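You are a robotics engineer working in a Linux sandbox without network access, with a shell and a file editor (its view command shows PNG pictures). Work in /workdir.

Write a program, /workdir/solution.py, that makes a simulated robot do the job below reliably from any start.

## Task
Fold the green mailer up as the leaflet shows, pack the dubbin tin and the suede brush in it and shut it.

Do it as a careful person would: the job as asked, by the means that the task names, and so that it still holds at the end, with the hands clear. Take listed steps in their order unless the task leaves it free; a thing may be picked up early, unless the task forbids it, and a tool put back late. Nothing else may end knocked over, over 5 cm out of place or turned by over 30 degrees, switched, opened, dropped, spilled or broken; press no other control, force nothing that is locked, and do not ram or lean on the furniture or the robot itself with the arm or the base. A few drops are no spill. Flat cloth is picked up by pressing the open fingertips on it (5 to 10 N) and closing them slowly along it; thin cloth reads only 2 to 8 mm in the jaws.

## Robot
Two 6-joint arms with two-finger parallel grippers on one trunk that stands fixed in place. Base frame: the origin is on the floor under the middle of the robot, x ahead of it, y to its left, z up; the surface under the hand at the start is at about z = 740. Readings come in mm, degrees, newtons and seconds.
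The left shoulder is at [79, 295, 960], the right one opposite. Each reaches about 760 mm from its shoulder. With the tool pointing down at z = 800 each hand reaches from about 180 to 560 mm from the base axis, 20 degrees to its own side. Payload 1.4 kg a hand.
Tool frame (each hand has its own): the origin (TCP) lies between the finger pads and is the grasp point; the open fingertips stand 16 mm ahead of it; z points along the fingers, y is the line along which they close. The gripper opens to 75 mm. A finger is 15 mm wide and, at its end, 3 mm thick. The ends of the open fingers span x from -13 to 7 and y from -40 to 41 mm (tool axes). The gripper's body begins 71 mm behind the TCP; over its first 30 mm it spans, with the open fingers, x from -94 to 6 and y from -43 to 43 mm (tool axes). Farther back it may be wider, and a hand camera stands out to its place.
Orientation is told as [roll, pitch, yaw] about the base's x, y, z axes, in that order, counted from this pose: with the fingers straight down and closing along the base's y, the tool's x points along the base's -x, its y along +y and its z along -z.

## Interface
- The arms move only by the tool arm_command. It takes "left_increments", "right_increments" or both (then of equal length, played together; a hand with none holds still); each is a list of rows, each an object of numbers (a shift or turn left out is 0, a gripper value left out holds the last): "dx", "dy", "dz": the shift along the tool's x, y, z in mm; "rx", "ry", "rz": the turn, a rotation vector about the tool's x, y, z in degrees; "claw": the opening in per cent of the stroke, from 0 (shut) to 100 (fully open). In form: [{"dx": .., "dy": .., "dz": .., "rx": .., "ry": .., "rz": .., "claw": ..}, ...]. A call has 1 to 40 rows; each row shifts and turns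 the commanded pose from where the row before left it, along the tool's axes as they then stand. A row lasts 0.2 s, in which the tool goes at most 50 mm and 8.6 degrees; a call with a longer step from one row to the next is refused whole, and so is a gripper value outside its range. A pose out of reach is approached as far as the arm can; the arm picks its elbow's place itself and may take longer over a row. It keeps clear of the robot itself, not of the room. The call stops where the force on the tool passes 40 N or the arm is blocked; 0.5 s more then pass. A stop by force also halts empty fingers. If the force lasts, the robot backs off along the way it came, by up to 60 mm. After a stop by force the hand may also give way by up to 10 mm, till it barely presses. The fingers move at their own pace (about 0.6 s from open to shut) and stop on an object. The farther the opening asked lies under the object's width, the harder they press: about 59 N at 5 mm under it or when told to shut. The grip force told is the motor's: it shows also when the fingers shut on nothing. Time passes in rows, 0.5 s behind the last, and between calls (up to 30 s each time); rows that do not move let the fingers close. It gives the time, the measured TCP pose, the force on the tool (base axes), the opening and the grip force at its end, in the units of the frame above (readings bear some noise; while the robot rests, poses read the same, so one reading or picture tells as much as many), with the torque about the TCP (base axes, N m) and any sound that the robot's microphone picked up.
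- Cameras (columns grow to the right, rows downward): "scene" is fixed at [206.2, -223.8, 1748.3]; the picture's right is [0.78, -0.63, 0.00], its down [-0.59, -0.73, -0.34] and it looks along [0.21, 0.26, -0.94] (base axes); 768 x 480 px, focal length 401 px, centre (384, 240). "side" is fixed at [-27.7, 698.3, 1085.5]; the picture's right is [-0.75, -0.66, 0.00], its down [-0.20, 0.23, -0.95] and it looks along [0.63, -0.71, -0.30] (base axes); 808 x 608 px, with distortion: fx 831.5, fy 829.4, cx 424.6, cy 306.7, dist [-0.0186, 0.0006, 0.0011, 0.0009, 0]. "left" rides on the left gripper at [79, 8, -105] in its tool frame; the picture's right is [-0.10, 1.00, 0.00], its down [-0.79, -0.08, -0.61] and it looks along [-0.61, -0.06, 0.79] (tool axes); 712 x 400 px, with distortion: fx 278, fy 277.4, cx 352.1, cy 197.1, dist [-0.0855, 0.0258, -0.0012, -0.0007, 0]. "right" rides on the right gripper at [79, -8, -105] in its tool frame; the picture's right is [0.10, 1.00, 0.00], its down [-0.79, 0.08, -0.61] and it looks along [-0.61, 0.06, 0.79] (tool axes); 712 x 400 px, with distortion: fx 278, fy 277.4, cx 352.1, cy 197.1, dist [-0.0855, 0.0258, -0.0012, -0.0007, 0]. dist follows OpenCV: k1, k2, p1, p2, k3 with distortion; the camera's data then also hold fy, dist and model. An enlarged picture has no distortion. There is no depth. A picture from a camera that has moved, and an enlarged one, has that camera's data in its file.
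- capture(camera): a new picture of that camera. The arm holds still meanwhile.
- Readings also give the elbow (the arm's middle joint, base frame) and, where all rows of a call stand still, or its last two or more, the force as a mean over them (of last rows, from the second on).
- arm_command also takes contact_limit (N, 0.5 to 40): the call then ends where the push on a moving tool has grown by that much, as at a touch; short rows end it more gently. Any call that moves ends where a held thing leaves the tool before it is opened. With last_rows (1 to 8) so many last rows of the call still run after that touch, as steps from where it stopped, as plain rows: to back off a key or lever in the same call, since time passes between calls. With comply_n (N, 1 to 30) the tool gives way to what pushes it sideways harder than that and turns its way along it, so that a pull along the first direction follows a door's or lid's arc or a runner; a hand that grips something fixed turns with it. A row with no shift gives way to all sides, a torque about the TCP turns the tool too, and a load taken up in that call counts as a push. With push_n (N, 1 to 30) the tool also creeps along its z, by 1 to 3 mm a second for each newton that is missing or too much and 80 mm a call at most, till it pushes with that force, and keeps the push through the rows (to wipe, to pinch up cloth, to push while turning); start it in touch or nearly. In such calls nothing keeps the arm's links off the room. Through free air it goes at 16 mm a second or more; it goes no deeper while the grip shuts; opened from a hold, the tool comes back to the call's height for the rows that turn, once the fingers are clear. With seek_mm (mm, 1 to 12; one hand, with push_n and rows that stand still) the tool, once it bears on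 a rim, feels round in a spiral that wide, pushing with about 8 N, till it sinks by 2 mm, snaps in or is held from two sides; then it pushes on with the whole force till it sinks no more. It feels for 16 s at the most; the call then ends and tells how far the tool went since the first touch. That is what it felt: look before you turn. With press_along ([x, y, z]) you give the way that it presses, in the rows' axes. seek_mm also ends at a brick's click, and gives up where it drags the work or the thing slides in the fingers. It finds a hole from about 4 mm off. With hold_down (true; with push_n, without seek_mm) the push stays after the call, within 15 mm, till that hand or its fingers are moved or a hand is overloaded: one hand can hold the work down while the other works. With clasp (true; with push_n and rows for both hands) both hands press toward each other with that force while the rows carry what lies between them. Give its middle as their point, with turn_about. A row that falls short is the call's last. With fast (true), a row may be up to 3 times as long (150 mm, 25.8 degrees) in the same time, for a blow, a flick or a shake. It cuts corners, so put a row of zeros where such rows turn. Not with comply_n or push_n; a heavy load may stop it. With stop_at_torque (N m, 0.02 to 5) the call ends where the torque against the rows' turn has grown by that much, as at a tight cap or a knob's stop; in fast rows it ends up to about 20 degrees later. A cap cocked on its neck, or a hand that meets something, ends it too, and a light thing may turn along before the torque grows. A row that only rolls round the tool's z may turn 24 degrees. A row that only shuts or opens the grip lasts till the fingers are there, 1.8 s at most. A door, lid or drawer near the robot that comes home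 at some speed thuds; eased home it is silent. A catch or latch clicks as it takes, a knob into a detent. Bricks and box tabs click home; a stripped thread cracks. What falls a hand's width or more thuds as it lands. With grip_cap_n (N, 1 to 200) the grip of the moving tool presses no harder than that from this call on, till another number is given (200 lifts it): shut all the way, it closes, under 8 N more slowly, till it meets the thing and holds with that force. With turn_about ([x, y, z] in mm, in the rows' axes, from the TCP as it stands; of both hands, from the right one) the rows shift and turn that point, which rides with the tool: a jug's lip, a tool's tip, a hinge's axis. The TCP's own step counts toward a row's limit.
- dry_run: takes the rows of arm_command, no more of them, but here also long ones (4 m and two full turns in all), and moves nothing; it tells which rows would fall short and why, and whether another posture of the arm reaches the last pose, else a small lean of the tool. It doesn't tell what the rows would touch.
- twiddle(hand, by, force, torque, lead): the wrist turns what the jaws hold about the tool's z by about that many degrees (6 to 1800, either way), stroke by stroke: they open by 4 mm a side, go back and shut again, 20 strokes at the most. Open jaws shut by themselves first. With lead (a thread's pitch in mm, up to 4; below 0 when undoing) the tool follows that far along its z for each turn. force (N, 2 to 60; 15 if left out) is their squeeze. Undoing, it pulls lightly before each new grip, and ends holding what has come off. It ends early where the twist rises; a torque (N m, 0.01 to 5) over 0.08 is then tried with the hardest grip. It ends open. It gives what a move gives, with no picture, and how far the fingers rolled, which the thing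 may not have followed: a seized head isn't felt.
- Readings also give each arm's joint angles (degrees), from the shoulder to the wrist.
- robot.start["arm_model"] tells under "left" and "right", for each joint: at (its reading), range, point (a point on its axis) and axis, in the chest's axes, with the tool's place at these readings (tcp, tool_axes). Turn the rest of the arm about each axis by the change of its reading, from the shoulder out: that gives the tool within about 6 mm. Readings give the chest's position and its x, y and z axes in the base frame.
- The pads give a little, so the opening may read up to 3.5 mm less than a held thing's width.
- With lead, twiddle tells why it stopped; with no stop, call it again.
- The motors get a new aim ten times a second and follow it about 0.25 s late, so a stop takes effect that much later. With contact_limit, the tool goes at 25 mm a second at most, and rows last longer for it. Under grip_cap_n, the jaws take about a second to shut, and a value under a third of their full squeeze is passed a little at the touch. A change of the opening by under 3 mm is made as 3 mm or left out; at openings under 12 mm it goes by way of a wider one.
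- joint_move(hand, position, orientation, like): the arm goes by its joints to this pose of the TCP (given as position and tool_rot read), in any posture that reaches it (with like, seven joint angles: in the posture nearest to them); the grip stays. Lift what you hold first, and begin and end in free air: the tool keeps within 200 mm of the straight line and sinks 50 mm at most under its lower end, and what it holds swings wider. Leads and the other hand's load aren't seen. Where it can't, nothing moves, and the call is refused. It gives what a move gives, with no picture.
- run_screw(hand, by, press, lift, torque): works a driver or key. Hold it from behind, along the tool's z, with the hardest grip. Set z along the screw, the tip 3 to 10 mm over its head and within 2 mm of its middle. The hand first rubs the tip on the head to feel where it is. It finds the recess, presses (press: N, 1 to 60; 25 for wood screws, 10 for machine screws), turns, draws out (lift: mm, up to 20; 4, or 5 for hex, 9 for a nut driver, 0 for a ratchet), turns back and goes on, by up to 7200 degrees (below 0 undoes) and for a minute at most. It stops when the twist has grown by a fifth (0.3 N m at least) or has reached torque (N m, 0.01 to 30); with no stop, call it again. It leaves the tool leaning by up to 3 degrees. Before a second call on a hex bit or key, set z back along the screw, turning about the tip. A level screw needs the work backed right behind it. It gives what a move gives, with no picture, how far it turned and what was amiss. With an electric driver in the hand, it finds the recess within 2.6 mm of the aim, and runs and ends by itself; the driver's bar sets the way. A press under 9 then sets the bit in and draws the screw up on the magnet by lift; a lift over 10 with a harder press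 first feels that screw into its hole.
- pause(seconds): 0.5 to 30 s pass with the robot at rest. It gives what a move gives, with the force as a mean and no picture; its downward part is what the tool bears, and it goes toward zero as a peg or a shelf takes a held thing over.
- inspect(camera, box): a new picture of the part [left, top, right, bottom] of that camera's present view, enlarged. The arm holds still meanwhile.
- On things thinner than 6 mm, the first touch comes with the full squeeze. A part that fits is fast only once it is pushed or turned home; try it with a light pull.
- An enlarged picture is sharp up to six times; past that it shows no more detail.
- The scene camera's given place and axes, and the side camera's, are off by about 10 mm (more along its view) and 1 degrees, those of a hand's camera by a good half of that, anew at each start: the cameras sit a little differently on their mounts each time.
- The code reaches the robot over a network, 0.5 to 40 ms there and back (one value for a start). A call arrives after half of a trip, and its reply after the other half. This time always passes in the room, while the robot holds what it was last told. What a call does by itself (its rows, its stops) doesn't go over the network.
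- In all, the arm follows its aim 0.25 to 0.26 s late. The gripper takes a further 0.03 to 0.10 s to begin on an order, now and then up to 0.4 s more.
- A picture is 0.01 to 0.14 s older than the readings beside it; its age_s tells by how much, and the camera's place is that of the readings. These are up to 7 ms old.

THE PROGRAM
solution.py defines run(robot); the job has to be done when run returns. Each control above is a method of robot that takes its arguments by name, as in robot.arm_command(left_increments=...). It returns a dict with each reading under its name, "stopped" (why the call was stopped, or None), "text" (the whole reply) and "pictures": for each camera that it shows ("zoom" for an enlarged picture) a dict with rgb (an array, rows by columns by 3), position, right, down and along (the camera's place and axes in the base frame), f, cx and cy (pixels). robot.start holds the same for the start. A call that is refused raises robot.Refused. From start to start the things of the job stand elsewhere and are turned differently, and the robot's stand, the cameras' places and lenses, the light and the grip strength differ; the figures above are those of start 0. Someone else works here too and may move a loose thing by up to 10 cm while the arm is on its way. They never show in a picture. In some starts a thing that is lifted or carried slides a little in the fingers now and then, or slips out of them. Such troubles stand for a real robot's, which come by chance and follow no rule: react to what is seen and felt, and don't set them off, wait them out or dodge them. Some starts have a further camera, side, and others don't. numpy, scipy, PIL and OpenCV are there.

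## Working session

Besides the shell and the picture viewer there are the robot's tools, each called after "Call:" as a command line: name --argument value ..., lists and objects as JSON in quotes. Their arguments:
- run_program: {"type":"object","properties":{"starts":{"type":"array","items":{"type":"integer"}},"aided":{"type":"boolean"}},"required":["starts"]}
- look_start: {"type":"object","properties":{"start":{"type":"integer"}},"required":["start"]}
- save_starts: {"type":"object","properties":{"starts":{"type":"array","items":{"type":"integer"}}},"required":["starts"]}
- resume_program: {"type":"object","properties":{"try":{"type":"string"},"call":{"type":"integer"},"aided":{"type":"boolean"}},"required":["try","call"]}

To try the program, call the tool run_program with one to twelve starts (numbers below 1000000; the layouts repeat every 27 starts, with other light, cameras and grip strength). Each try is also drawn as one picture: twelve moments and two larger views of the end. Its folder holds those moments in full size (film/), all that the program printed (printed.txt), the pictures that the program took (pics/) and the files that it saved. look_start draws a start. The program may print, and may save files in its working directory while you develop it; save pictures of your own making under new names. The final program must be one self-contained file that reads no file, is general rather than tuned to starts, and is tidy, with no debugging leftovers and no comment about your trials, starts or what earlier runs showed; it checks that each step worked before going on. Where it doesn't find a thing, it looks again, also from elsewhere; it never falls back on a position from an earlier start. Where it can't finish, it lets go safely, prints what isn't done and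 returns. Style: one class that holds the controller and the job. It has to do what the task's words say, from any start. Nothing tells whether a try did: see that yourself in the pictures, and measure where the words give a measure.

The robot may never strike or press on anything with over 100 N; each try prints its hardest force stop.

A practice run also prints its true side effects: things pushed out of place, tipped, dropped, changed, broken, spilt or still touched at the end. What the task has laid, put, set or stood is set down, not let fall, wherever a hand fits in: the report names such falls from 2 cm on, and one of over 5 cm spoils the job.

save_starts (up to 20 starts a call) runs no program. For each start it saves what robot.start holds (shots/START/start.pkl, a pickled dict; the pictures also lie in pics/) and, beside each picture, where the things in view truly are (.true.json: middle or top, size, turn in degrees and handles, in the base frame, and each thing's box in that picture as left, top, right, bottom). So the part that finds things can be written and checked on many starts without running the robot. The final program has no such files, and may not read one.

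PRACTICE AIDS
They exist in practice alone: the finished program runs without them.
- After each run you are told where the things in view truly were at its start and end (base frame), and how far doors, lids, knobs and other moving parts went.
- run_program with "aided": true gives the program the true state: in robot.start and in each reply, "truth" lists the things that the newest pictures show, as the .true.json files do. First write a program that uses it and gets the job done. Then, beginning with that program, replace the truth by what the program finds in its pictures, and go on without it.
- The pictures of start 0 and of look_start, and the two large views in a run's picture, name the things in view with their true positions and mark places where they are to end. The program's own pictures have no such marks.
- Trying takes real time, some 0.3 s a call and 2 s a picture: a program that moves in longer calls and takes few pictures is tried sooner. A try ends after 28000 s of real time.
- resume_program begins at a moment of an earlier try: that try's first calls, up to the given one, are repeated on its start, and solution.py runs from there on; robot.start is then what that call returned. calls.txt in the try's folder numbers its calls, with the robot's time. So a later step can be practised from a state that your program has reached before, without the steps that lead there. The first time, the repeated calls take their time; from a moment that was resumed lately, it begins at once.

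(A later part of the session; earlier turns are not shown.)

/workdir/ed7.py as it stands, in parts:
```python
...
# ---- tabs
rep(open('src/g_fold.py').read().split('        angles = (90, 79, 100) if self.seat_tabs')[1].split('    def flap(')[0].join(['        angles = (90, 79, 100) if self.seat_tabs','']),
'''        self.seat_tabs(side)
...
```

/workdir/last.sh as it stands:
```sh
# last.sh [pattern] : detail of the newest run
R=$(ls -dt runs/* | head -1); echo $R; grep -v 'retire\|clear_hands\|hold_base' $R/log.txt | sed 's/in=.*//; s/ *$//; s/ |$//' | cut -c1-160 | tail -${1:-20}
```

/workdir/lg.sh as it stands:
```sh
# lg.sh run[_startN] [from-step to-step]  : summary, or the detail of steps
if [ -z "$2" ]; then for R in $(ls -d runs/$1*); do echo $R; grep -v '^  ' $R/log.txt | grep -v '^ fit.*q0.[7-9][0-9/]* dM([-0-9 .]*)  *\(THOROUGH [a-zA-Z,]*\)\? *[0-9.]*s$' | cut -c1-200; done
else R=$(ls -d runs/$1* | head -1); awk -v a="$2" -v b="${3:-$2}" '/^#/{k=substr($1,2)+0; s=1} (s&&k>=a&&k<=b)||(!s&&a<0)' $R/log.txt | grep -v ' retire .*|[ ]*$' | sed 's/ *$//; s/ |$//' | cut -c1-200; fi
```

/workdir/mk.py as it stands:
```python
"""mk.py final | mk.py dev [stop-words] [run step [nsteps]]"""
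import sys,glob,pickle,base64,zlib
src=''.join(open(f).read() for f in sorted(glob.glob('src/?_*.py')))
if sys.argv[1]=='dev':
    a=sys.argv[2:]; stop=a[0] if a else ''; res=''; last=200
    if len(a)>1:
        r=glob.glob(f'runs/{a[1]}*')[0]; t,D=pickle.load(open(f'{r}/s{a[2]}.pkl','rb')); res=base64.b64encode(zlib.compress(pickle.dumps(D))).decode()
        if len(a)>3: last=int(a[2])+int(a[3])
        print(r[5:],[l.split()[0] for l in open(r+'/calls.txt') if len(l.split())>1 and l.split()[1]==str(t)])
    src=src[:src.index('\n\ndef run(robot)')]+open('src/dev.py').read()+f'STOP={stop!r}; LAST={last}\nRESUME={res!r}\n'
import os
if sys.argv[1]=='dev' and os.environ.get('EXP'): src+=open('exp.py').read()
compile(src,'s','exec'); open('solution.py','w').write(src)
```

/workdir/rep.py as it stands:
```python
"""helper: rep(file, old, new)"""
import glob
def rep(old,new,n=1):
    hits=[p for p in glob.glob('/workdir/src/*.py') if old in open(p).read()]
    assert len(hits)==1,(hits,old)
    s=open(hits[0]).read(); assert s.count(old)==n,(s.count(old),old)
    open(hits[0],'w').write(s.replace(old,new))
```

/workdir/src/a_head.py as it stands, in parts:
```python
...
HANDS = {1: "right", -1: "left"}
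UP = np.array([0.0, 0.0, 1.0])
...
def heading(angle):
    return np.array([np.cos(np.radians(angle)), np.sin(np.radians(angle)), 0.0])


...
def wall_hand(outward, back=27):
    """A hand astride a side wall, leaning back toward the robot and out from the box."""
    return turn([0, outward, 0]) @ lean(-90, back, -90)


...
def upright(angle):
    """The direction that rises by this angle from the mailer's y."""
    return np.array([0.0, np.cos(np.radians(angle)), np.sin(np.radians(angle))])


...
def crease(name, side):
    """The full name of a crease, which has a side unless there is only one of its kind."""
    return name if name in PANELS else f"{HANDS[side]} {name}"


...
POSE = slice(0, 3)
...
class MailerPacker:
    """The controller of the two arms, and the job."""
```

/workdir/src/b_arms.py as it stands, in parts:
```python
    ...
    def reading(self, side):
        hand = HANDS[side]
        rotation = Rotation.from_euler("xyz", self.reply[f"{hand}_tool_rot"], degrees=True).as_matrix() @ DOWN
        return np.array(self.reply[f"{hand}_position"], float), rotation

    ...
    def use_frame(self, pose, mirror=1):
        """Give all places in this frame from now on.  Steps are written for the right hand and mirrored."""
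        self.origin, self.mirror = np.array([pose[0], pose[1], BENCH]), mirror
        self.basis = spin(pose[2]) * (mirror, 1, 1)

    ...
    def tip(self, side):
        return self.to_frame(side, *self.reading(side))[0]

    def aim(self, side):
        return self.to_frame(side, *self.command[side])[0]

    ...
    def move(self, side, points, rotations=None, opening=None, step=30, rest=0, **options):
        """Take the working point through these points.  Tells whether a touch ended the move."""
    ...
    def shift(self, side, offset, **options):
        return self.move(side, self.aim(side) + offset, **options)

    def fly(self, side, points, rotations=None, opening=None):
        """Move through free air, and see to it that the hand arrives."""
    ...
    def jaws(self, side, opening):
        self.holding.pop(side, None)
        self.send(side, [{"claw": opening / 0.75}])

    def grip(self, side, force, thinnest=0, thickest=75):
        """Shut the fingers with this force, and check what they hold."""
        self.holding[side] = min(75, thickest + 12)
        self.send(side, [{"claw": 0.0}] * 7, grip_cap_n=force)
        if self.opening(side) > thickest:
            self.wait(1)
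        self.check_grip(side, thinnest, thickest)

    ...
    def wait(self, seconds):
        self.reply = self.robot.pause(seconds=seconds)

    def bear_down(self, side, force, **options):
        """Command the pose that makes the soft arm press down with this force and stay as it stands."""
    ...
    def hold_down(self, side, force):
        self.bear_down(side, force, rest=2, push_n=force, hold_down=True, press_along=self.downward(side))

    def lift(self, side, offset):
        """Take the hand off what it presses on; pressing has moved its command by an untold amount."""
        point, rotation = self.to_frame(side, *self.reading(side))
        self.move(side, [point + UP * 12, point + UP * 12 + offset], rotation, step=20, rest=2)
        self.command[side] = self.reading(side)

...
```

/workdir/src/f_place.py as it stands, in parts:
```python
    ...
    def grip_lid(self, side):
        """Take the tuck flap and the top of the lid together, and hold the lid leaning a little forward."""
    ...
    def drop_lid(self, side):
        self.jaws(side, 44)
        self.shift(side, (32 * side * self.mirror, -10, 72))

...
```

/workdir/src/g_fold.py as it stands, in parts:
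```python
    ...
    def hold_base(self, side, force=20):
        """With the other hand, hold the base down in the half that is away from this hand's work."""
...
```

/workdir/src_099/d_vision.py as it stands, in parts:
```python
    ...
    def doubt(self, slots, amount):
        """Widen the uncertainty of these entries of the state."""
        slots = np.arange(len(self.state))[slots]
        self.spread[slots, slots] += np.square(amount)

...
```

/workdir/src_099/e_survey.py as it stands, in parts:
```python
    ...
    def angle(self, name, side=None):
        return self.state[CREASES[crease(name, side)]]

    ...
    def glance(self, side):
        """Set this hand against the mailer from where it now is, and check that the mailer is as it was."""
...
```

Call:
resume_program --try "098_start67" --call 421 --aided true

```text
start 67: the program ran to its end; ended at 851 s after 52 calls; force stops 1, the hardest at 40 N; side effects: none; picture: runs/105_start67/film.png
truly, at the start (base frame, mm): green mailer middle [435.0, 10.0, 741.0], turned -22.0 degrees; dubbin tin middle [471.0, 350.0, 750.0], turned 112.0 degrees; green mailer inside top [436.0, 14.0, 743.0], turned -22.0 degrees; suede brush middle [552.0, -140.0, 752.0], turned 55.0 degrees; boot stud middle [508.0, -500.0, 870.0], turned -90.0 degrees; scrap tray middle [460.0, -365.0, 752.0], turned -90.0 degrees; worn stud middle [552.0, -500.0, 866.0], turned -90.0 degrees; green mailer left lid wing middle [406.0, 190.0, 741.0], turned to 0.0 degrees (shut 90.0, open 0.0); green mailer left back ear middle [364.0, 122.0, 741.0], turned to 0.0 degrees (shut 90.0, open 0.0); green mailer tuck flap middle [521.0, 221.0, 741.0], turned to -0.0 degrees (shut 90.0, open 0.0);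 green mailer front wall middle [405.0, -62.0, 741.0], turned to 0.0 degrees (shut 90.0, open 0.0)
truly, at the end (base frame, mm): green mailer middle [443.0, 62.0, 741.0], turned -89.0 degrees; dubbin tin middle [471.0, 350.0, 750.0], turned 112.0 degrees; green mailer inside top [447.0, 62.0, 743.0], turned -89.0 degrees; suede brush middle [595.0, -205.0, 752.0], turned 16.0 degrees; boot stud middle [508.0, -500.0, 870.0], turned -90.0 degrees; scrap tray middle [460.0, -365.0, 752.0], turned -90.0 degrees; worn stud middle [552.0, -500.0, 866.0], turned -90.0 degrees; green mailer left inner wall middle [439.0, 230.0, 742.0], turned to -0.0 degrees (shut 90.0, open 0.0); green mailer left wall top middle [440.0, 202.0, 742.0], turned to -0.0 degrees (shut 90.0, open 0.0); green mailer left lid wing middle [501.0, 157.0, 844.0], turned to 0.0 degrees (shut 90.0, open 0.0); green mailer left front ear middle [410.0, 145.0, 766.0], turned to 91.5 degrees (shut 90.0, open 0.0); green mailer left outer wall middle [441.0, 174.0, 742.0], turned to 0.4 degrees (shut 90.0, open 0.0); green mailer left back ear middle [473.0, 149.0, 766.0], turned to 86.1 degrees (shut 90.0, open 0.0); green mailer tuck flap middle [508.0, 63.0, 915.0], turned to 0.6 degrees (shut 90.0, open 0.0); green mailer front wall middle [389.0, 60.0, 766.0], turned to 87.9 degrees (shut 90.0, open 0.0); green mailer lid middle [503.0, 63.0, 842.0], turned to -2.3 degrees (shut 90.0, open 0.0)
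truly, parts that move: green mailer left lid wing turns from 90 (shut) to 0 (open) degrees: 0 at the start, 0 to 0 on the way, 0 at the end; green mailer left back ear turns from 90 (shut) to 0 (open) degrees: 0 at the start, 0 to 86.1 on the way, 86.1 at the end; green mailer tuck flap turns from 90 (shut) to 0 (open) degrees: -0 at the start, -0 to 0.6 on the way, 0.6 at the end; green mailer front wall turns from 90 (shut) to 0 (open) degrees: 0 at the start, 0 to 87.9 on the way, 87.9 at the end; green mailer left inner wall turns from 90 (shut) to 0 (open) degrees: -0 at the start, -0 to -0 on the way, -0 at the end; green mailer left wall top turns from 90 (shut) to 0 (open) degrees: -0 at the start, -0 to -0 on the way, -0 at the end; green mailer left front ear turns from 90 (shut) to 0 (open) degrees: 91.5 at the start, 91.5 to 91.5 on the way, 91.5 at the end; green mailer left outer wall turns from 90 (shut) to 0 (open) degrees: 0.4 at the start, 0.4 to 0.4 on the way, 0.4 at the end
```

```bash
cd /workdir && sh last.sh 50 | grep -v 'free_base\|press\|fly'
```

```text
runs/105_start67
  [800] r  (82 2 15) e(0 0 0) F(3 -1 -2) o9 H7 | B=85 rt=70 ri=110 M=445,61,-88 stopped in row 3 (left hand): the force
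  [803] l hold_down.bear (-37 -9 2) e(-13 -21 -13) F(-2 -2 21) o0 H3
  [805] r  (81 1 15) e(4 -8 -3) F(-2 4 4) o9 H15 | rt=69 ri=111
  [806] r seat_tabs.jaws (79 0 14) e(6 -7 -2) F(0 0 1) o16 H15 | rfe=89 rbe=89 ro=89 rt=72 ri=99
  [808] r seat_tabs (79 -5 24) e(2 -2 4) F(0 1 -3) o16 H16 | rt=73 ri=96 M=445,61,-89
  [810] r seat_tabs.grip (79 -6 24) e(2 -1 4) F(0 3 0) o13 H15 | rfe=90 rbe=90 ro=90 rt=72 ri=101
!! grip 4.9 13.0
  [811] r seat_tabs (80 -6 22) e(1 -1 -1) F(-1 1 6) o13 H15 | rt=71
!! grip 4.7 12.7
  [812] r seat_tabs (81 -6 20) e(1 -1 -6) F(3 -2 9) o13 H13
!! grip 6.6 13.2
  [814] r seat_tabs (79 -5 13) e(2 -2 -6) F(4 -3 14) o14 H13 | rt=70 ri=102
!! grip 8.7 13.7
  [815] r seat_tabs (80 -4 7) e(1 -3 -7) F(3 -2 11) o13 H17 | ri=105
  [816] r seat_tabs.jaws (78 -5 3) e(3 -2 -3) F(0 0 2) o17 H16 | rfe=89 rbe=89 ro=89 rt=73 ri=98
  [818] r seat_tabs (79 -9 25) e(2 2 3) F(-1 2 -3) o16 H14 | rt=72 ri=96
  [821] r seat_tabs.grip (81 -9 25) e(0 2 3) F(-1 3 -1) o9 H15 | F=85 rfe=90 rbe=90 ro=90 rt=68 ri=112 M=444,61,-89
!! grip 32.5 8.6
  [822] r seat_tabs (82 -10 23) e(-1 3 -2) F(1 0 7) o9 H14
!! grip 32.6 8.6
  [824] r seat_tabs (82 -10 22) e(-1 3 -8) F(3 -5 18) o9 H14
!! grip 32.4 8.6
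  [825] r seat_tabs (84 -10 17) e(-3 3 -10) F(4 -10 30) o9 H15 | rt=69 ri=111
!! grip 33.0 8.6
  [826] r seat_tabs (85 -10 14) e(-4 3 -14) F(5 -12 34) o9 H14 | rt=73 ri=107
  [827] r seat_tabs.jaws (82 -10 1) e(-1 3 -1) F(0 -1 8) o16 H15 | rfe=89 rbe=89 rt=75 ri=104
  [829] r seat_tabs (81 -7 24) e(1 0 4) F(0 0 0) o16 H13 | rt=77 ri=102
  [831] r seat_tabs.grip (82 -8 24) e(-1 1 4) F(-1 1 0) o9 H17 | rfe=90 rbe=90 rt=78
!! grip 23.9 9.1
  [832] r seat_tabs (82 -8 22) e(-1 1 -1) F(0 0 9) o9 H13
!! grip 23.8 9.1
  [834] r seat_tabs (83 -8 21) e(-2 1 -7) F(3 -5 16) o9 H14
!! grip 23.8 9.1
  [835] r seat_tabs (84 -8 18) e(-2 1 -11) F(3 -8 27) o9 H14 | F=86 B=86 rt=80 ri=101  click, click
  [836] r seat_tabs.jaws (81 -10 7) e(0 3 0) F(2 -2 2) o22 H15 | F=88 B=88 rfe=89 rbe=89 ri=100 M=445,61,-89
  [838] r seat_tabs (80 -9 67) e(1 2 3) F(0 0 0) o22 H16
  [840] r  (190 -19 136) e(0 -1 4) F(0 2 0) o22 H17
 fit48 scene q0.87/280 dM(-9 1 0.7)    2.1s
#15 t850.6 [F=88 B=88 lid=-2 lfe=92 lbe=86 rfe=89 rbe=89 ro=90 rt=80 ri=100 M=443,62,-89] -> curl the left flap
END t851 calls 52 wall 99
```

```bash
cd /workdir && cat > exp.py <<'EOF'
def seat_tabs(self, side):
    x = self.tip(side)[0]
    print('grip', self.reply[HANDS[side]+'_grip_force'], self.opening(side))
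    for opening in (10.2, 9.5, 8.8, 8):
        if self.clicks[side] > 1:
            break
        self.jaws(side, 16)
        self.move(side, (x, -7, 28), step=5)
        self.jaws(side, opening)
        for k in range(3):
            if self.clicks[side] < 2:
                print('grip', self.reply[HANDS[side]+'_grip_force'], self.opening(side))
                if self.shift(side, -UP * 8, step=2, contact_limit=24): break
    self.jaws(side, 22)
    self.move(side, (x, -7, 70), step=10)
MailerPacker.seat_tabs=seat_tabs
EOF
EXP=1 python3 mk.py dev '' 098_start67 14 1
```

```text
098_start67 ['420', '421']
```

Call:
resume_program --try "098_start67" --call 421 --aided true

```text
start 67: the program ran to its end; ended at 829 s after 39 calls; force stops 0; side effects: none; picture: runs/106_start67/film.png
truly, at the start (base frame, mm): green mailer middle [435.0, 10.0, 741.0], turned -22.0 degrees; dubbin tin middle [471.0, 350.0, 750.0], turned 112.0 degrees; green mailer inside top [436.0, 14.0, 743.0], turned -22.0 degrees; suede brush middle [552.0, -140.0, 752.0], turned 55.0 degrees; boot stud middle [508.0, -500.0, 870.0], turned -90.0 degrees; scrap tray middle [460.0, -365.0, 752.0], turned -90.0 degrees; worn stud middle [552.0, -500.0, 866.0], turned -90.0 degrees; green mailer left lid wing middle [406.0, 190.0, 741.0], turned to 0.0 degrees (shut 90.0, open 0.0); green mailer left back ear middle [364.0, 122.0, 741.0], turned to 0.0 degrees (shut 90.0, open 0.0); green mailer tuck flap middle [521.0, 221.0, 741.0], turned to -0.0 degrees (shut 90.0, open 0.0); green mailer front wall middle [405.0, -62.0, 741.0], turned to 0.0 degrees (shut 90.0, open 0.0)
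truly, at the end (base frame, mm): green mailer middle [443.0, 62.0, 741.0], turned -88.0 degrees; dubbin tin middle [471.0, 350.0, 750.0], turned 112.0 degrees; green mailer inside top [447.0, 62.0, 743.0], turned -88.0 degrees; suede brush middle [595.0, -205.0, 752.0], turned 16.0 degrees; boot stud middle [508.0, -500.0, 870.0], turned -90.0 degrees; scrap tray middle [460.0, -365.0, 752.0], turned -90.0 degrees; worn stud middle [552.0, -500.0, 866.0], turned -90.0 degrees; green mailer left inner wall middle [438.0, 230.0, 742.0], turned to -0.0 degrees (shut 90.0, open 0.0); green mailer left wall top middle [439.0, 203.0, 742.0], turned to -0.0 degrees (shut 90.0, open 0.0); green mailer left lid wing middle [499.0, 158.0, 844.0], turned to 0.0 degrees (shut 90.0, open 0.0); green mailer left front ear middle [409.0, 145.0, 765.0], turned to 91.5 degrees (shut 90.0, open 0.0); green mailer left outer wall middle [439.0, 175.0, 742.0], turned to 0.4 degrees (shut 90.0, open 0.0); green mailer left back ear middle [472.0, 149.0, 765.0], turned to 86.1 degrees (shut 90.0, open 0.0); green mailer tuck flap middle [507.0, 64.0, 915.0], turned to 0.6 degrees (shut 90.0, open 0.0); green mailer front wall middle [389.0, 60.0, 766.0], turned to 87.9 degrees (shut 90.0, open 0.0); green mailer lid middle [502.0, 64.0, 842.0], turned to -2.3 degrees (shut 90.0, open 0.0)
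truly, parts that move: green mailer left lid wing turns from 90 (shut) to 0 (open) degrees: 0 at the start, 0 to 0 on the way, 0 at the end; green mailer left back ear turns from 90 (shut) to 0 (open) degrees: 0 at the start, 0 to 86.1 on the way, 86.1 at the end; green mailer tuck flap turns from 90 (shut) to 0 (open) degrees: -0 at the start, -0 to 0.6 on the way, 0.6 at the end; green mailer front wall turns from 90 (shut) to 0 (open) degrees: 0 at the start, 0 to 87.9 on the way, 87.9 at the end; green mailer left inner wall turns from 90 (shut) to 0 (open) degrees: -0 at the start, -0 to -0 on the way, -0 at the end; green mailer left wall top turns from 90 (shut) to 0 (open) degrees: -0 at the start, -0 to -0 on the way, -0 at the end; green mailer left front ear turns from 90 (shut) to 0 (open) degrees: 91.5 at the start, 91.5 to 91.5 on the way, 91.5 at the end; green mailer left outer wall turns from 90 (shut) to 0 (open) degrees: 0.4 at the start, 0.4 to 0.4 on the way, 0.4 at the end
```

```bash
cd /workdir && sh last.sh 50 | grep -v 'free_base\|press\|fly'
```

```text
runs/106_start67
#14 t768.5 [F=86 lfe=92 lbe=86 ri=12 M=445,60,-88] -> roll the right wall in
  fit46 left q0.94/139 dM(-10 1 -0.1) [ 0.9  1.3 -1.2  4.4  0.6  0.7] OFF  rsum:60/12  0.1s
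  fit47 right q0.84/117 dM(-9 1 -0.2) [ 0.   1.6 -1.   2.9 -0.5 -0.6]   0.1s
  [799] r  (82 -1 15) e(3 -6 -3) F(-3 4 2) o8 H15 | B=85 rt=69 ri=111
!! grip 49.7 8.4
  [800] r seat_tabs.jaws (81 0 15) e(4 -7 -3) F(0 0 0) o16 H15 | rfe=89 rbe=89 ro=89 rt=72 ri=102
  [802] r seat_tabs (79 -5 26) e(3 -2 2) F(-1 0 -3) o16 H16 | ri=96
  [803] r seat_tabs.jaws (80 -6 27) e(2 -1 1) F(-1 3 0) o11 H14 | rfe=90 rbe=90 ro=90 rt=69 ri=105
!! grip 9.3 11.3
  [805] r seat_tabs (81 -6 24) e(1 -1 -4) F(0 -3 11) o11 H16
!! grip 8.8 11.3
  [806] r seat_tabs (82 -5 20) e(1 -2 -8) F(3 -3 14) o12 H17
!! grip 10.9 11.5
  [808] r seat_tabs (82 -3 12) e(0 -4 -8) F(1 -1 10) o11 H18 | ri=108
  [808] r seat_tabs.jaws (81 -5 7) e(1 -2 -3) F(0 0 2) o16 H14 | rfe=89 rbe=89 ro=89 rt=71 ri=102
  [810] r seat_tabs (80 -7 24) e(2 0 4) F(0 1 -3) o16 H14 | rt=72 ri=96
  [812] r seat_tabs.jaws (82 -7 24) e(0 0 0) F(0 1 -3) o9 H14 | rfe=90 rbe=90 ro=90 rt=70 ri=110 stopped in row 1 (right hand): the held
!! grip 6.4 9.1
  [813] r seat_tabs (83 -8 22) e(0 0 -5) F(2 -2 7) o9 H16 | rt=77 ri=103
!! grip 7.6 9.4
  [815] r seat_tabs (83 -6 15) e(0 -2 -7) F(2 -4 11) o10 H14 | F=88 B=88 rt=80 ri=100  click, click
  [815] r seat_tabs.jaws (85 -7 11) e(-2 0 -3) F(0 0 2) o22 H15 | rfe=89 rbe=89 ri=99
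  [817] r seat_tabs (81 -4 67) e(1 -3 3) F(-1 0 -1) o22 H16
  [819] r  (189 -17 139) e(1 -3 1) F(0 1 -1) o22 H14
 fit48 scene q0.87/281 dM(-9 1 0.2)    3.0s
#15 t829.4 [F=88 B=88 lid=-2 lfe=92 lbe=86 rfe=89 rbe=89 ro=90 rt=80 ri=99 M=443,62,-88] -> curl the left flap
END t829 calls 39 wall 74
```

```bash
cd /workdir && cat > exp.py <<'EOF'
def seat_tabs(self, side):
    x, opening = self.tip(side)[0], min(self.opening(side) + 1, 10)
    print('grip', self.reply[HANDS[side]+'_grip_force'], self.opening(side))
    for _ in range(5):
        if self.clicks[side] > 1:
            break
        self.jaws(side, 16)
        self.move(side, (x, -7, 28), step=5)
        self.jaws(side, opening)
        print('grip', opening, self.reply[HANDS[side]+'_grip_force'], self.opening(side))
        self.move(side, (x, -7, 2), step=2, contact_limit=30)
        print('grip', self.reply[HANDS[side]+'_grip_force'], self.opening(side))
        opening += 0.6 if self.reply[HANDS[side]+'_grip_force'] > 16 else -0.6
    self.jaws(side, 22)
    self.move(side, (x, -7, 70), step=10)
MailerPacker.seat_tabs=seat_tabs
EOF
EXP=1 python3 mk.py dev '' 102_start125 20 1
```

```text
102_start125 ['482', '483']
```

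Call:
resume_program --try "102_start125" --call 483 --aided true

```text
start 125: the program ran to its end; ended at 962 s after 49 calls; force stops 0; side effects: none; picture: runs/107_start125/film.png
truly, at the start (base frame, mm): green mailer middle [461.0, 112.0, 741.0], turned -84.0 degrees; dubbin tin middle [424.0, 363.0, 750.0], turned 48.0 degrees; green mailer inside top [465.0, 112.0, 743.0], turned -84.0 degrees; suede brush middle [735.0, -163.0, 752.0], turned 153.0 degrees; boot stud middle [558.0, -550.0, 870.0], turned -90.0 degrees; scrap tray middle [510.0, -415.0, 752.0], turned -90.0 degrees; worn stud middle [602.0, -550.0, 866.0], turned -90.0 degrees; green mailer left inner wall middle [444.0, 279.0, 741.0], turned to 0.0 degrees (shut 90.0, open 0.0); green mailer left wall top middle [447.0, 252.0, 741.0], turned to 0.0 degrees (shut 90.0, open 0.0); green mailer left front ear middle [374.0, 212.0, 741.0], turned to -0.0 degrees (shut 90.0, open 0.0); green mailer left outer wall middle [450.0, 225.0, 741.0], turned to -0.0 degrees (shut 90.0, open 0.0)
truly, at the end (base frame, mm): green mailer middle [458.0, 21.0, 741.0], turned -88.0 degrees; dubbin tin middle [583.0, 390.0, 750.0], turned 56.0 degrees; green mailer inside top [462.0, 21.0, 743.0], turned -88.0 degrees; suede brush middle [642.0, -257.0, 752.0], turned 153.0 degrees; scrap tray middle [510.0, -415.0, 752.0], turned -90.0 degrees; boot stud middle [558.0, -550.0, 870.0], turned -90.0 degrees; green mailer left inner wall middle [451.0, 189.0, 742.0], turned to 0.0 degrees (shut 90.0, open 0.0); worn stud middle [602.0, -550.0, 866.0], turned -90.0 degrees; green mailer left wall top middle [452.0, 162.0, 742.0], turned to -0.0 degrees (shut 90.0, open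 0.0); green mailer left lid wing middle [526.0, 119.0, 842.0], turned to 0.0 degrees (shut 90.0, open 0.0); green mailer left front ear middle [425.0, 104.0, 764.0], turned to 92.3 degrees (shut 90.0, open 0.0); green mailer left outer wall middle [453.0, 134.0, 742.0], turned to 0.1 degrees (shut 90.0, open 0.0); green mailer right wall top middle [463.0, -97.0, 784.0], turned to 43.7 degrees (shut 90.0, open 0.0); green mailer left back ear middle [507.0, 131.0, 765.0], turned to 6.2 degrees (shut 90.0, open 0.0); green mailer right inner wall middle [462.0, -74.0, 794.0], turned to 66.0 degrees (shut 90.0, open 0.0); green mailer right outer wall middle [463.0, -82.0, 761.0], turned to 51.9 degrees (shut 90.0, open 0.0)
truly, parts that move: green mailer left inner wall turns from 90 (shut) to 0 (open) degrees: 0 at the start, 0 to 0 on the way, 0 at the end; green mailer left wall top turns from 90 (shut) to 0 (open) degrees: 0 at the start, 0 to 0 on the way, -0 at the end; green mailer left front ear turns from 90 (shut) to 0 (open) degrees: -0 at the start, -62.5 to 157.6 on the way, 92.3 at the end; green mailer left outer wall turns from 90 (shut) to 0 (open) degrees: -0 at the start, -0.1 to 3 on the way, 0.1 at the end; green mailer right inner wall turns from 90 (shut) to 0 (open) degrees: 0 at the start, 0 to 111.9 on the way, 66 at the end; green mailer left back ear turns from 90 (shut) to 0 (open) degrees: 0 at the start, -26.4 to 6.2 on the way, 6.2 at the end; green mailer front wall turns from 90 (shut) to 0 (open) degrees: 0 at the start, 0 to 155.7 on the way, 91 at the end; green mailer left lid wing turns from 90 (shut) to 0 (open) degrees: 0 at the start, 0 to 0 on the way, 0 at the end
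```

```bash
cd /workdir && sh last.sh 50 | grep -v 'free_base\|press\|fly'
```

```text
runs/107_start125
  fit59 right q0.82/144 dM(-2 0 -0.6) [-1.8  2.8 -3.1  6.1  1.1  0.1] OFF lbe:97/6  0.1s
  [913] r  (83 -4 12) e(2 -3 0) F(-2 4 1) o8 H16 | rt=69 ri=111
!! grip 40.6 8.5
  [914] r seat_tabs.jaws (81 -4 13) e(4 -3 -1) F(-1 -1 -1) o16 H15 | rbe=89 ro=89 ri=103
  [915] r seat_tabs (81 -7 25) e(2 0 3) F(-1 1 -2) o16 H16 | rfe=89 rt=67 ri=102
  [916] r seat_tabs.jaws (82 -7 26) e(1 0 2) F(0 0 -4) o9 H16 | F=91 rfe=90 rbe=90 ro=90 rt=69 ri=111
!! grip 9.5 12.0 9.0
  [920] r seat_tabs (84 -6 6) e(-1 -1 -4) F(1 -4 6) o9 H15 | rt=68 M=460,20,-88
!! grip 6.4 9.2
  [921] r seat_tabs.jaws (81 -6 6) e(2 -1 -4) F(0 -1 2) o16 H16 | rbe=89 ro=89 ri=104
  [923] r seat_tabs (81 -7 25) e(2 0 3) F(0 1 -2) o16 H16 | rfe=89 rt=65 ri=103
  [924] r seat_tabs.jaws (83 -8 24) e(0 0 0) F(0 1 -3) o8 H16 | rfe=90 rbe=90 ro=90 rt=68 ri=112 stopped in row 1 (right hand): the held
!! grip 8.9 54.3 8.5
  [927] r seat_tabs (84 -8 22) e(0 0 0) F(3 -4 8) o8 H19 |  stopped in row 11 (right hand): the forc
!! grip 54.0 8.5
  [928] r seat_tabs.jaws (83 -7 22) e(1 -1 1) F(1 -1 3) o14 H14 | ri=105
  [929] r seat_tabs (81 -7 24) e(2 0 4) F(-1 -1 0) o18 H14 | rfe=89 rbe=89 ro=89 rt=67 ri=100 rw=1
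  [930] r seat_tabs.jaws (83 -7 24) e(0 0 4) F(0 0 -2) o9 H15 | rfe=90 rbe=90 ro=90 rt=69 ri=111
!! grip 9.5 3.6 9.4
  [934] r seat_tabs (83 -3 5) e(0 -4 -3) F(0 -2 7) o9 H15 | rt=75 ri=105
!! grip 4.6 9.4
  [934] r seat_tabs.jaws (83 -4 3) e(0 -3 -1) F(0 -1 9) o16 H15 | rbe=89 rt=74 ri=104
  [936] r seat_tabs (82 -6 24) e(1 -1 4) F(0 1 -1) o16 H14
  [938] r seat_tabs.jaws (82 -5 25) e(0 0 0) F(1 0 -3) o9 H14 | rbe=90 ri=106 M=461,20,-88 stopped in row 1 (right hand): the held
!! grip 8.9 52.5 8.6
  [940] r seat_tabs (84 -4 24) e(0 0 0) F(3 -5 9) o9 H20 |  stopped in row 11 (right hand): the forc
!! grip 53.0 8.6
  [942] r seat_tabs.jaws (82 -4 23) e(2 0 1) F(3 -2 2) o16 H14 | rfe=89 rbe=89 ro=89 rt=66 ri=104
  [942] r seat_tabs (80 -5 24) e(3 -2 4) F(-2 4 -1) o16 H15 | ri=103
  [943] r seat_tabs.jaws (81 -5 24) e(2 -2 4) F(-1 2 0) o13 H14 | rfe=90 ro=90 rt=68 ri=108
!! grip 9.5 1.9 13.0
  [947] r seat_tabs (83 -8 3) e(0 1 -1) F(3 -4 12) o9 H13 | rbe=90 rt=69 ri=111
!! grip 20.6 9.2
  [948] r seat_tabs.jaws (87 -9 3) e(-4 2 -1) F(2 -2 12) o22 H17
  [950] r seat_tabs (79 -8 64) e(4 1 6) F(0 0 -1) o22 H15 | rfe=89 rbe=83 ro=58 rt=44 ri=66 M=460,20,-88
  [952] r  (188 -17 136) e(2 -3 4) F(-1 2 -1) o22 H14
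 fit60 scene q0.86/316 dM(-2 -1 0.2)  OFF lbe:97/6  2.0s
 fit61 scene q0.86/317 dM(-2 -1 0.2)  OFF lbe:97/6 THOROUGH B,lbe 0.9s
#21 t962.3 [F=91 B=83 lid=-6 tk=-3 lfe=92 lbe=6 rfe=89 rbe=81 ro=52 rt=44 ri=66 M=458,21,-88] -> roll the right wall in
END t962 calls 49 wall 96
```

```bash
cd /workdir && python3 - <<'EOF'
from rep import rep
rep('''    def free_base(self, side):
        self.lift(''','''    def hold_ear(self, side):
        """With the other hand, draw the far back ear down; that holds the box, and holds its back wall upright."""
        self.use_frame(self.state, -side)
        self.fly(-side, [(160, -60, 190), (110, -40, 110)], wall_hand(0, 41), 30)
        self.glance(-side)
        x = 84.8 + 33 * heading(self.angle("back ear", -side))[0]
        self.fly(-side, [(x, -12, 62), (x, 20, 20)])
        self.grip(-side, 25, 1, 7)
        self.hold_down(-side, 12)
        self.use_frame(self.state, side)

    def free_base(self, side):
        if -side in self.holding:
            self.bear_down(-side, 0)
            self.jaws(-side, 24)
        self.lift(''')
rep('''        self.hold_base(side, 14)
        self.clicks''','''        if crease("outer", -side) in self.locked:
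            self.hold_base(side, 14)
        else:
            self.hold_ear(side)
        self.clicks''')
EOF
cat > exp.py <<'EOF'
def seat_tabs(self, side):
    x = self.tip(side)[0]
    print('grip', self.reply[HANDS[side]+'_grip_force'], self.opening(side))
    for opening in (9.5, 9.5, 9.2, 9.8, 8):
        if self.clicks[side] > 1:
            break
        self.jaws(side, 16)
        self.move(side, (x, -7, 28), step=5)
        self.jaws(side, opening)
        print('grip', opening, self.reply[HANDS[side]+'_grip_force'], self.opening(side))
        if self.clicks[side] < 2:
            self.move(side, (x, -7, 4), step=2, contact_limit=30)
        print('grip', self.reply[HANDS[side]+'_grip_force'], self.opening(side))
    self.jaws(side, 22)
    self.move(side, (x, -7, 70), step=10)
MailerPacker.seat_tabs=seat_tabs
EOF
EXP=1 python3 mk.py dev '' 102_start112 13 1
```

```text
102_start112 ['373', '374']
```

Call:
resume_program --try "102_start112" --call 374 --aided true

```text
start 112: the program ran to its end; ended at 742 s after 21 calls; force stops 0; side effects: none; picture: runs/108_start112/film.png
truly, at the start (base frame, mm): green mailer middle [490.0, 136.0, 741.0], turned 170.0 degrees; dubbin tin middle [405.0, 355.0, 750.0], turned -71.0 degrees; green mailer inside top [489.0, 132.0, 743.0], turned 170.0 degrees; suede brush middle [610.0, -246.0, 752.0], turned 65.0 degrees; boot stud middle [508.0, -500.0, 870.0], turned -90.0 degrees; green mailer right inner wall middle [324.0, 164.0, 741.0], turned to 0.0 degrees (shut 90.0, open 0.0); green mailer right wall top middle [351.0, 160.0, 741.0], turned to 0.0 degrees (shut 90.0, open 0.0); green mailer right outer wall middle [378.0, 155.0, 741.0], turned to -0.0 degrees (shut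 90.0, open 0.0); green mailer right front ear middle [396.0, 230.0, 741.0], turned to -0.0 degrees (shut 90.0, open 0.0); green mailer right back ear middle [370.0, 79.0, 741.0], turned to 0.0 degrees (shut 90.0, open 0.0); scrap tray middle [460.0, -365.0, 752.0], turned -90.0 degrees; worn stud middle [552.0, -500.0, 866.0], turned -90.0 degrees; green mailer right lid wing middle [370.0, -2.0, 741.0], turned to 0.0 degrees (shut 90.0, open 0.0); green mailer front wall middle [503.0, 213.0, 741.0], turned to 0.0 degrees (shut 90.0, open 0.0); green mailer back wall middle [477.0, 59.0, 741.0], turned to -0.0 degrees (shut 90.0, open 0.0); green mailer lid middle [464.0, -16.0, 741.0], turned to -0.0 degrees (shut 90.0, open 0.0)
truly, at the end (base frame, mm): green mailer middle [459.0, 54.0, 741.0], turned -75.0 degrees; dubbin tin middle [405.0, 355.0, 750.0], turned -71.0 degrees; green mailer inside top [463.0, 55.0, 743.0], turned -75.0 degrees; suede brush middle [610.0, -246.0, 752.0], turned 65.0 degrees; boot stud middle [508.0, -500.0, 870.0], turned -90.0 degrees; scrap tray middle [460.0, -365.0, 752.0], turned -90.0 degrees; worn stud middle [552.0, -500.0, 866.0], turned -90.0 degrees; green mailer left inner wall middle [415.0, 216.0, 742.0], turned to -0.0 degrees (shut 90.0, open 0.0); green mailer left wall top middle [422.0, 190.0, 742.0], turned to 0.0 degrees (shut 90.0, open 0.0); green mailer left lid wing middle [506.0, 165.0, 841.0], turned to -1.0 degrees (shut 90.0, open 0.0); green mailer left outer wall middle [430.0, 163.0, 742.0], turned to 0.0 degrees (shut 90.0, open 0.0); green mailer left front ear middle [409.0, 126.0, 764.0], turned to 94.0 degrees (shut 90.0, open 0.0); green mailer left back ear middle [468.0, 152.0, 767.0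], turned to 72.2 degrees (shut 90.0, open 0.0); green mailer tuck flap middle [551.0, 79.0, 910.0], turned to 0.2 degrees (shut 90.0, open 0.0); green mailer lid middle [530.0, 73.0, 840.0], turned to -11.3 degrees (shut 90.0, open 0.0); green mailer front wall middle [409.0, 40.0, 766.0], turned to 91.8 degrees (shut 90.0, open 0.0)
truly, parts that move: green mailer right inner wall turns from 90 (shut) to 0 (open) degrees: 0 at the start, 0 to 29.7 on the way, 14.6 at the end; green mailer right wall top turns from 90 (shut) to 0 (open) degrees: 0 at the start, 0 to 82 on the way, 46.6 at the end; green mailer right outer wall turns from 90 (shut) to 0 (open) degrees: -0 at the start, -0 to 90.7 on the way, 49.9 at the end; green mailer right front ear turns from 90 (shut) to 0 (open) degrees: -0 at the start, -58 to 158.7 on the way, 92.9 at the end; green mailer right back ear turns from 90 (shut) to 0 (open) degrees: 0 at the start, -27.9 to 143.3 on the way, 83.8 at the end; green mailer right lid wing turns from 90 (shut) to 0 (open) degrees: 0 at the start, 0 to 0.2 on the way, 0.2 at the end; green mailer front wall turns from 90 (shut) to 0 (open) degrees: 0 at the start, 0 to 154.3 on the way, 91.8 at the end; green mailer back wall turns from 90 (shut) to 0 (open) degrees: -0 at the start, -0.6 to 146.4 on the way, 84.4 at the end
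```

```bash
cd /workdir && sh last.sh 50
```

```text
runs/108_start112
#13 t701.9 [F=92 lid=-11 lfe=94 lbe=81 M=441,67,-90] -> roll the right wall in
  [706] l hold_ear.fly (110 -44 109) e(0 4 1) F(1 -1 1) o30 | F=92 B=82 lid=-11 lfe=94 lbe=81 lw=-1 rfe=93 ri=15 M=441,67,-90
  [707] l hold_ear.fly (109 -43 109) e(1 3 1) F(1 0 0) o30
  fit44 left q0.88/184 dM(-5 2 0.4) [ 0.9  1.1 -0.6  2.9  1.1 -2.5] OFF  rsum:58/15  0.1s
  [710] l hold_ear.fly (92 17 21) e(-2 3 -1) F(0 -2 1) o30 | rbe=84
  [711] l hold_ear.fly (92 17 21) e(-2 3 -1) F(0 -3 1) o30
  [713] l hold_ear.fly (89 21 20) e(0 -1 0) F(1 -2 2) o30
  [716] l hold_ear.grip (89 22 21) e(1 -2 -1) F(1 -1 0) o2 | lbe=86 M=446,64,-87
  [719] l hold_ear.hold_ (87 29 14) e(12 -32 -13) F(0 -2 12) o2 | B=87 lbe=80 M=469,57,-80
  [722] r fly (150 -17 120) e(0 2 0) F(0 0 1) o48 H12 | B=88 rt=47
  fit45 right q0.15/170 dM(-33 12 -9.6) [ 0.5  0.7  0.2 -0.5 -0.5 -2. ] OFF B:82/88  0.4s
  fit46 right q0.26/170 dM(-33 12 -9.6) [ 0.5  0.7  0.2 -0.5 -0.5 -2. ] OFF B:82/88 THOROUGH rt,F,rfe,ri,rbe,ro,B 3.4s
  fit47 right q0.25/170 dM(-33 12 -9.6) [ 0.5  0.7  0.2 -0.5 -0.5 -2. ] OFF B:82/88 THOROUGH rt,F,rfe,ri,rbe,ro,B 3.8s
  fit48 right q0.16/170 dM(-33 12 -9.6) [ 0.5  0.7  0.2 -0.5 -0.5 -2. ] OFF B:82/88  0.4s
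!! roll the right wall in: the mailer is not as it was
  wait 1 | B=93 lo=1 rbe=88 M=470,57,-80,t1
 fit49 scene q0.97/342 dM(-5 4 0.9)    0.5s
#14 t742.5 [F=92 B=84 lid=-11 lfe=94 lbe=72 rfe=93 rbe=84 rt=47 ri=15 M=459,54,-75] -> turn the box to face the robot
END t742 calls 21 wall 80
```

```bash
cd /workdir && python3 - <<'EOF'
import re
s=open('src/g_fold.py').read()
a=s.index('    def hold_ear'); b=s.index('    def free_base')
s=s[:a]+s[b:]
s=s.replace('''        if -side in self.holding:
            self.bear_down(-side, 0)
            self.jaws(-side, 24)
''','').replace('''        if crease("outer", -side) in self.locked:
            self.hold_base(side, 14)
        else:
            self.hold_ear(side)
''','''        self.hold_base(side, 14)
''')
open('src/g_fold.py','w').write(s)
EOF
diff src/g_fold.py src_099/g_fold.py; grep '^#' runs/098_start67/log.txt | head -10 | cut -c1-150
cat > exp.py <<'EOF'
def set_wall(self, side, out, force):
    self.shift(side, UP * 0, rest=7, push_n=force)
    self.wait(30); self.wait(30)
    self.move(side, self.aim(side) + np.array([(0, 20, 20), (0, 70, 28), (0, 110, 50)]) * (1, out, 1))
    self.command[side] = self.reading(side)
MailerPacker.set_wall=set_wall
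EOF
grep '^#' runs/102_start112/log.txt | head -10 | cut -c1-150
```

```text
113c113
<         self.set_wall(side, 1, 24)
---
>         self.set_wall(side, 1, 20)
#0 t28.8 [M=435,10,-22] -> set the brush aside
#1 t67.8 [M=435,10,-22] -> turn the blank by up to 30 degrees
#2 t92.4 [M=404,9,-1] -> lift the tuck flap
#3 t134.6 [lid=20 M=404,9,-1] -> break the walls' creases
#4 t208.4 [F=19 B=24 lid=24 M=400,3,-1] -> raise the front wall
#5 t265.9 [F=85 B=24 lid=24 lfe=-8 rfe=-8 M=400,3,-1] -> raise the back wall
#6 t326.1 [F=69 B=85 lfe=-8 lbe=-9 rfe=-8 rbe=-9 M=399,0,-3] -> turn the box to face the robot
#7 t352.9 [F=69 B=86 lid=3 lfe=-8 lbe=-9 rfe=-8 rbe=-9 M=462,50,-89] -> fold the right ears in
#8 t419.7 [F=75 B=74 lid=2 lfe=-8 lbe=-9 rfe=88 rbe=85 M=461,50,-89] -> fold the left ears in
#9 t491.3 [F=77 B=74 lid=2 lfe=92 lbe=86 rfe=88 rbe=85 M=461,50,-89] -> curl the right flap
#0 t23.8 [M=490,136,170] -> slide the blank between the hands
#1 t47.6 [M=432,88,173] -> lift the tuck flap
#2 t90.1 [lid=19 M=432,88,173] -> break the walls' creases
#3 t162.3 [F=20 B=28 lid=22 tk=2 M=433,93,173] -> raise the front wall
#4 t220.8 [F=91 B=28 lid=22 lfe=-30 rfe=-30 M=433,93,173] -> raise the back wall
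#5 t281.6 [F=77 B=84 lid=-14 lfe=-24 lbe=-12 rfe=-27 rbe=-12 M=434,103,176] -> turn the box to face the robot
#6 t312.0 [F=78 B=86 lid=-10 lfe=-24 lbe=-12 rfe=-26 rbe=-12 M=454,56,-92] -> fold the right ears in
#7 t377.4 [F=78 B=72 lid=-10 lfe=-24 lbe=-12 rfe=93 rbe=84 M=455,59,-91] -> fold the left ears in
#8 t442.4 [F=78 B=74 lid=-10 lfe=94 lbe=81 rfe=93 rbe=84 M=455,57,-92] -> curl the right flap
#9 t491.0 [F=78 B=74 lid=-11 lfe=94 lbe=81 rfe=93 rbe=84 rt=8 ri=10 M=451,60,-91] -> square the walls for the right side
```

```bash
cd /workdir && sed -i 's/push_n=force/push_n=26/' exp.py && sh lg.sh 102_start112 4 | tail -14 | cut -c1-140; EXP=1 python3 mk.py dev '' 102_start112 4 1
```

```text
  [255] r sweep_wall.ste (0 24 32) e(2 -9 0) F(1 8 4) o0 H19 | B=113 lid=16
  [256] r sweep_wall.ste (0 23 30) e(1 -8 -2) F(1 7 6) o0 H18 | B=116 lid=11
  [258] r sweep_wall (1 20 27) e(0 0 3) F(2 7 8) o0 H17 | B=122 lid=2
  [260] r set_wall (3 10 15) e(-2 10 14) F(0 13 20) o0 H19 | B=143 lid=-33 lbe=-18 lw=-1 rbe=-18
  wait 8 | B=146 lid=-37 lbe=-28 rbe=-28
  [270] r set_wall (-1 116 48) e(2 14 32) F(-3 -2 -1) o0 H20 | B=84 lid=-14 lbe=-12 rbe=-12
  [271] r  (1 203 67) e(-1 -3 3) F(-3 0 0) o0 H21
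  [273] l lift (2 -36 72) e(-1 -2 7) F(0 0 -2) o0 H3 | F=77 rfe=-27 M=434,103,176
  [274] r clear_hands.re (404 -142 139) e(-3 1 2) F(-1 1 -2) o0 H1
  [276] r clear_hands.re (312 -397 216) e(-2 -3 -1) F(0 0 -2) o0 H1
  [279] l clear_hands.re (443 178 218) e(-5 0 -1) F(-1 0 -2) o0
  [281] l clear_hands.re (304 396 218) e(6 4 -3) F(2 0 0) o0
 fit18 scene q0.80/191 dM(-4 -0 0.2)  OFF lid:-10/-14 lfe:11/-24 lbe:-2/-12  2.4s
 fit19 scene q0.85/209 dM(-4 -0 0.2)  OFF lid:-10/-14 lbe:-3/-12 THOROUGH lbe,F,lfe,B 1.9s
102_start112 ['129', '130']
```

Call:
resume_program --try "102_start112" --call 130 --aided true

```text
start 112: the program ran to its end; ended at 332 s after 40 calls; force stops 0; side effects: none; picture: runs/109_start112/film.png
truly, at the start (base frame, mm): green mailer middle [490.0, 136.0, 741.0], turned 170.0 degrees; dubbin tin middle [405.0, 355.0, 750.0], turned -71.0 degrees; green mailer inside top [489.0, 132.0, 743.0], turned 170.0 degrees; suede brush middle [610.0, -246.0, 752.0], turned 65.0 degrees; boot stud middle [508.0, -500.0, 870.0], turned -90.0 degrees; green mailer right inner wall middle [324.0, 164.0, 741.0], turned to 0.0 degrees (shut 90.0, open 0.0); green mailer right wall top middle [351.0, 160.0, 741.0], turned to 0.0 degrees (shut 90.0, open 0.0); green mailer right outer wall middle [378.0, 155.0, 741.0], turned to -0.0 degrees (shut 90.0, open 0.0); green mailer right front ear middle [396.0, 230.0, 741.0], turned to -0.0 degrees (shut 90.0, open 0.0); green mailer right back ear middle [370.0, 79.0, 741.0], turned to 0.0 degrees (shut 90.0, open 0.0); scrap tray middle [460.0, -365.0, 752.0], turned -90.0 degrees; worn stud middle [552.0, -500.0, 866.0], turned -90.0 degrees; green mailer right lid wing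 middle [370.0, -2.0, 741.0], turned to 0.0 degrees (shut 90.0, open 0.0); green mailer front wall middle [503.0, 213.0, 741.0], turned to 0.0 degrees (shut 90.0, open 0.0); green mailer back wall middle [477.0, 59.0, 741.0], turned to -0.0 degrees (shut 90.0, open 0.0); green mailer lid middle [464.0, -16.0, 741.0], turned to -0.0 degrees (shut 90.0, open 0.0)
truly, at the end (base frame, mm): green mailer middle [434.0, 104.0, 742.0], turned 176.0 degrees; dubbin tin middle [405.0, 355.0, 750.0], turned -71.0 degrees; green mailer inside top [434.0, 100.0, 743.0], turned 176.0 degrees; suede brush middle [610.0, -246.0, 752.0], turned 65.0 degrees; boot stud middle [508.0, -500.0, 870.0], turned -90.0 degrees; scrap tray middle [460.0, -365.0, 752.0], turned -90.0 degrees; worn stud middle [552.0, -500.0, 866.0], turned -90.0 degrees; green mailer right front ear middle [334.0, 180.0, 762.0], turned to -27.2 degrees (shut 90.0, open 0.0); green mailer front wall middle [438.0, 163.0, 765.0], turned to 77.4 degrees (shut 90.0, open 0.0); green mailer right wall top middle [294.0, 113.0, 742.0], turned to -0.0 degrees (shut 90.0, open 0.0); green mailer right outer wall middle [322.0, 112.0, 742.0], turned to 0.1 degrees (shut 90.0, open 0.0); green mailer right inner wall middle [266.0, 115.0, 742.0], turned to -0.0 degrees (shut 90.0, open 0.0); green mailer right lid wing middle [335.0, 35.0, 840.0], turned to 0.0 degrees (shut 90.0, open 0.0); green mailer left front ear middle [544.0, 166.0, 762.0], turned to -27.9 degrees (shut 90.0, open 0.0); green mailer right back ear middle [323.0, 49.0, 764.0], turned to -17.7 degrees (shut 90.0, open 0.0); green mailer lid middle [429.0, 29.0, 839.0], turned to -17.5 degrees (shut 90.0, open 0.0)
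truly, parts that move: green mailer right inner wall turns from 90 (shut) to 0 (open) degrees: 0 at the start, 0 to 0 on the way, -0 at the end; green mailer right wall top turns from 90 (shut) to 0 (open) degrees: 0 at the start, 0 to 0 on the way, -0 at the end; green mailer right outer wall turns from 90 (shut) to 0 (open) degrees: -0 at the start, -0 to 3.2 on the way, 0.1 at the end; green mailer right front ear turns from 90 (shut) to 0 (open) degrees: -0 at the start, -58 to -0 on the way, -27.2 at the end; green mailer right back ear turns from 90 (shut) to 0 (open) degrees: 0 at the start, -36.1 to 0 on the way, -17.7 at the end; green mailer right lid wing turns from 90 (shut) to 0 (open) degrees: 0 at the start, 0 to 0 on the way, 0 at the end; green mailer front wall turns from 90 (shut) to 0 (open) degrees: 0 at the start, 0 to 154.3 on the way, 77.4 at the end; green mailer back wall turns from 90 (shut) to 0 (open) degrees: -0 at the start, -0.6 to 148.4 on the way, 86.3 at the end
```

```bash
cd /workdir && sh last.sh 12
```

```text
runs/109_start112
  [254] r sweep_wall.ste (0 22 31) e(2 -5 -4) F(1 7 7) o0 H18 | B=116 lid=12
  [255] r sweep_wall (0 21 28) e(1 -1 2) F(0 7 9) o0 H19 | B=120 lid=5
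  [257] r set_wall (3 10 16) e(-2 11 14) F(-1 12 20) o0 H17 | B=143 lid=-32 lbe=-17 lw=-1 rbe=-17
  wait 30 | F=77 B=147 lid=-39 lfe=-28 lbe=-31 rbe=-31 M=434,104,176
  wait 30 | B=148 lid=-40 lbe=-36 rbe=-36
  [320] r set_wall (-1 116 47) e(2 15 32) F(-3 -1 0) o0 H19 | B=86 lid=-18 lbe=-18 rbe=-18
  [321] r  (1 204 67) e(-1 -4 3) F(-2 1 -1) o0 H20
  [323] l lift (2 -36 71) e(0 -1 7) F(0 0 -2) o0 H2
 fit18 scene q0.77/193 dM(-4 0 0.0)  OFF lid:-13/-18 rbe:-3/-18 lfe:11/-28 lbe:0/-18  3.1s
 fit19 scene q0.83/212 dM(-4 0 0.0)  OFF lid:-13/-18 rbe:-5/-18 lbe:-3/-18 THOROUGH B,lbe,rbe,F,lfe 3.1s
#5 t332.1 [F=77 B=86 lid=-18 lfe=-28 lbe=-18 rfe=-27 rbe=-18 M=434,104,176] -> turn the box to face the robot
END t332 calls 40 wall 172
```

```bash
cd /workdir && cat > exp.py <<'EOF'
def seat_tabs(self, side):
    x = self.tip(side)[0]
    print('grip', self.reply[HANDS[side]+'_grip_force'], self.opening(side))
    for opening in (9.5, 9.5, 9.2, 9.8, 8):
        if self.clicks[side] > 1:
            break
        self.jaws(side, 16)
        self.move(side, (x, -7, 28), step=5)
        self.jaws(side, opening)
        print('grip', opening, self.reply[HANDS[side]+'_grip_force'], self.opening(side))
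        if self.clicks[side] < 2:
            self.move(side, (x, -7, 4), step=2, contact_limit=30)
        print('grip', self.reply[HANDS[side]+'_grip_force'], self.opening(side))
    self.jaws(side, 22)
    self.move(side, (x, -7, 70), step=10)
MailerPacker.seat_tabs=seat_tabs
def hold_base(self, side, force=20):
    self.use_frame(self.state, side)
    self.grip_lid(-side)
    self.bear_down(-side, 6)
    self.doubt(POSE,(5,5,2))
MailerPacker.hold_base=hold_base
MailerPacker.free_base=lambda self,side: self.drop_lid(-side)
MailerPacker.hold_down=lambda self,side,f: self.bear_down(side,6)
EOF
EXP=1 python3 mk.py dev '' 102_start112 13 1
```

```text
102_start112 ['373', '374']
```

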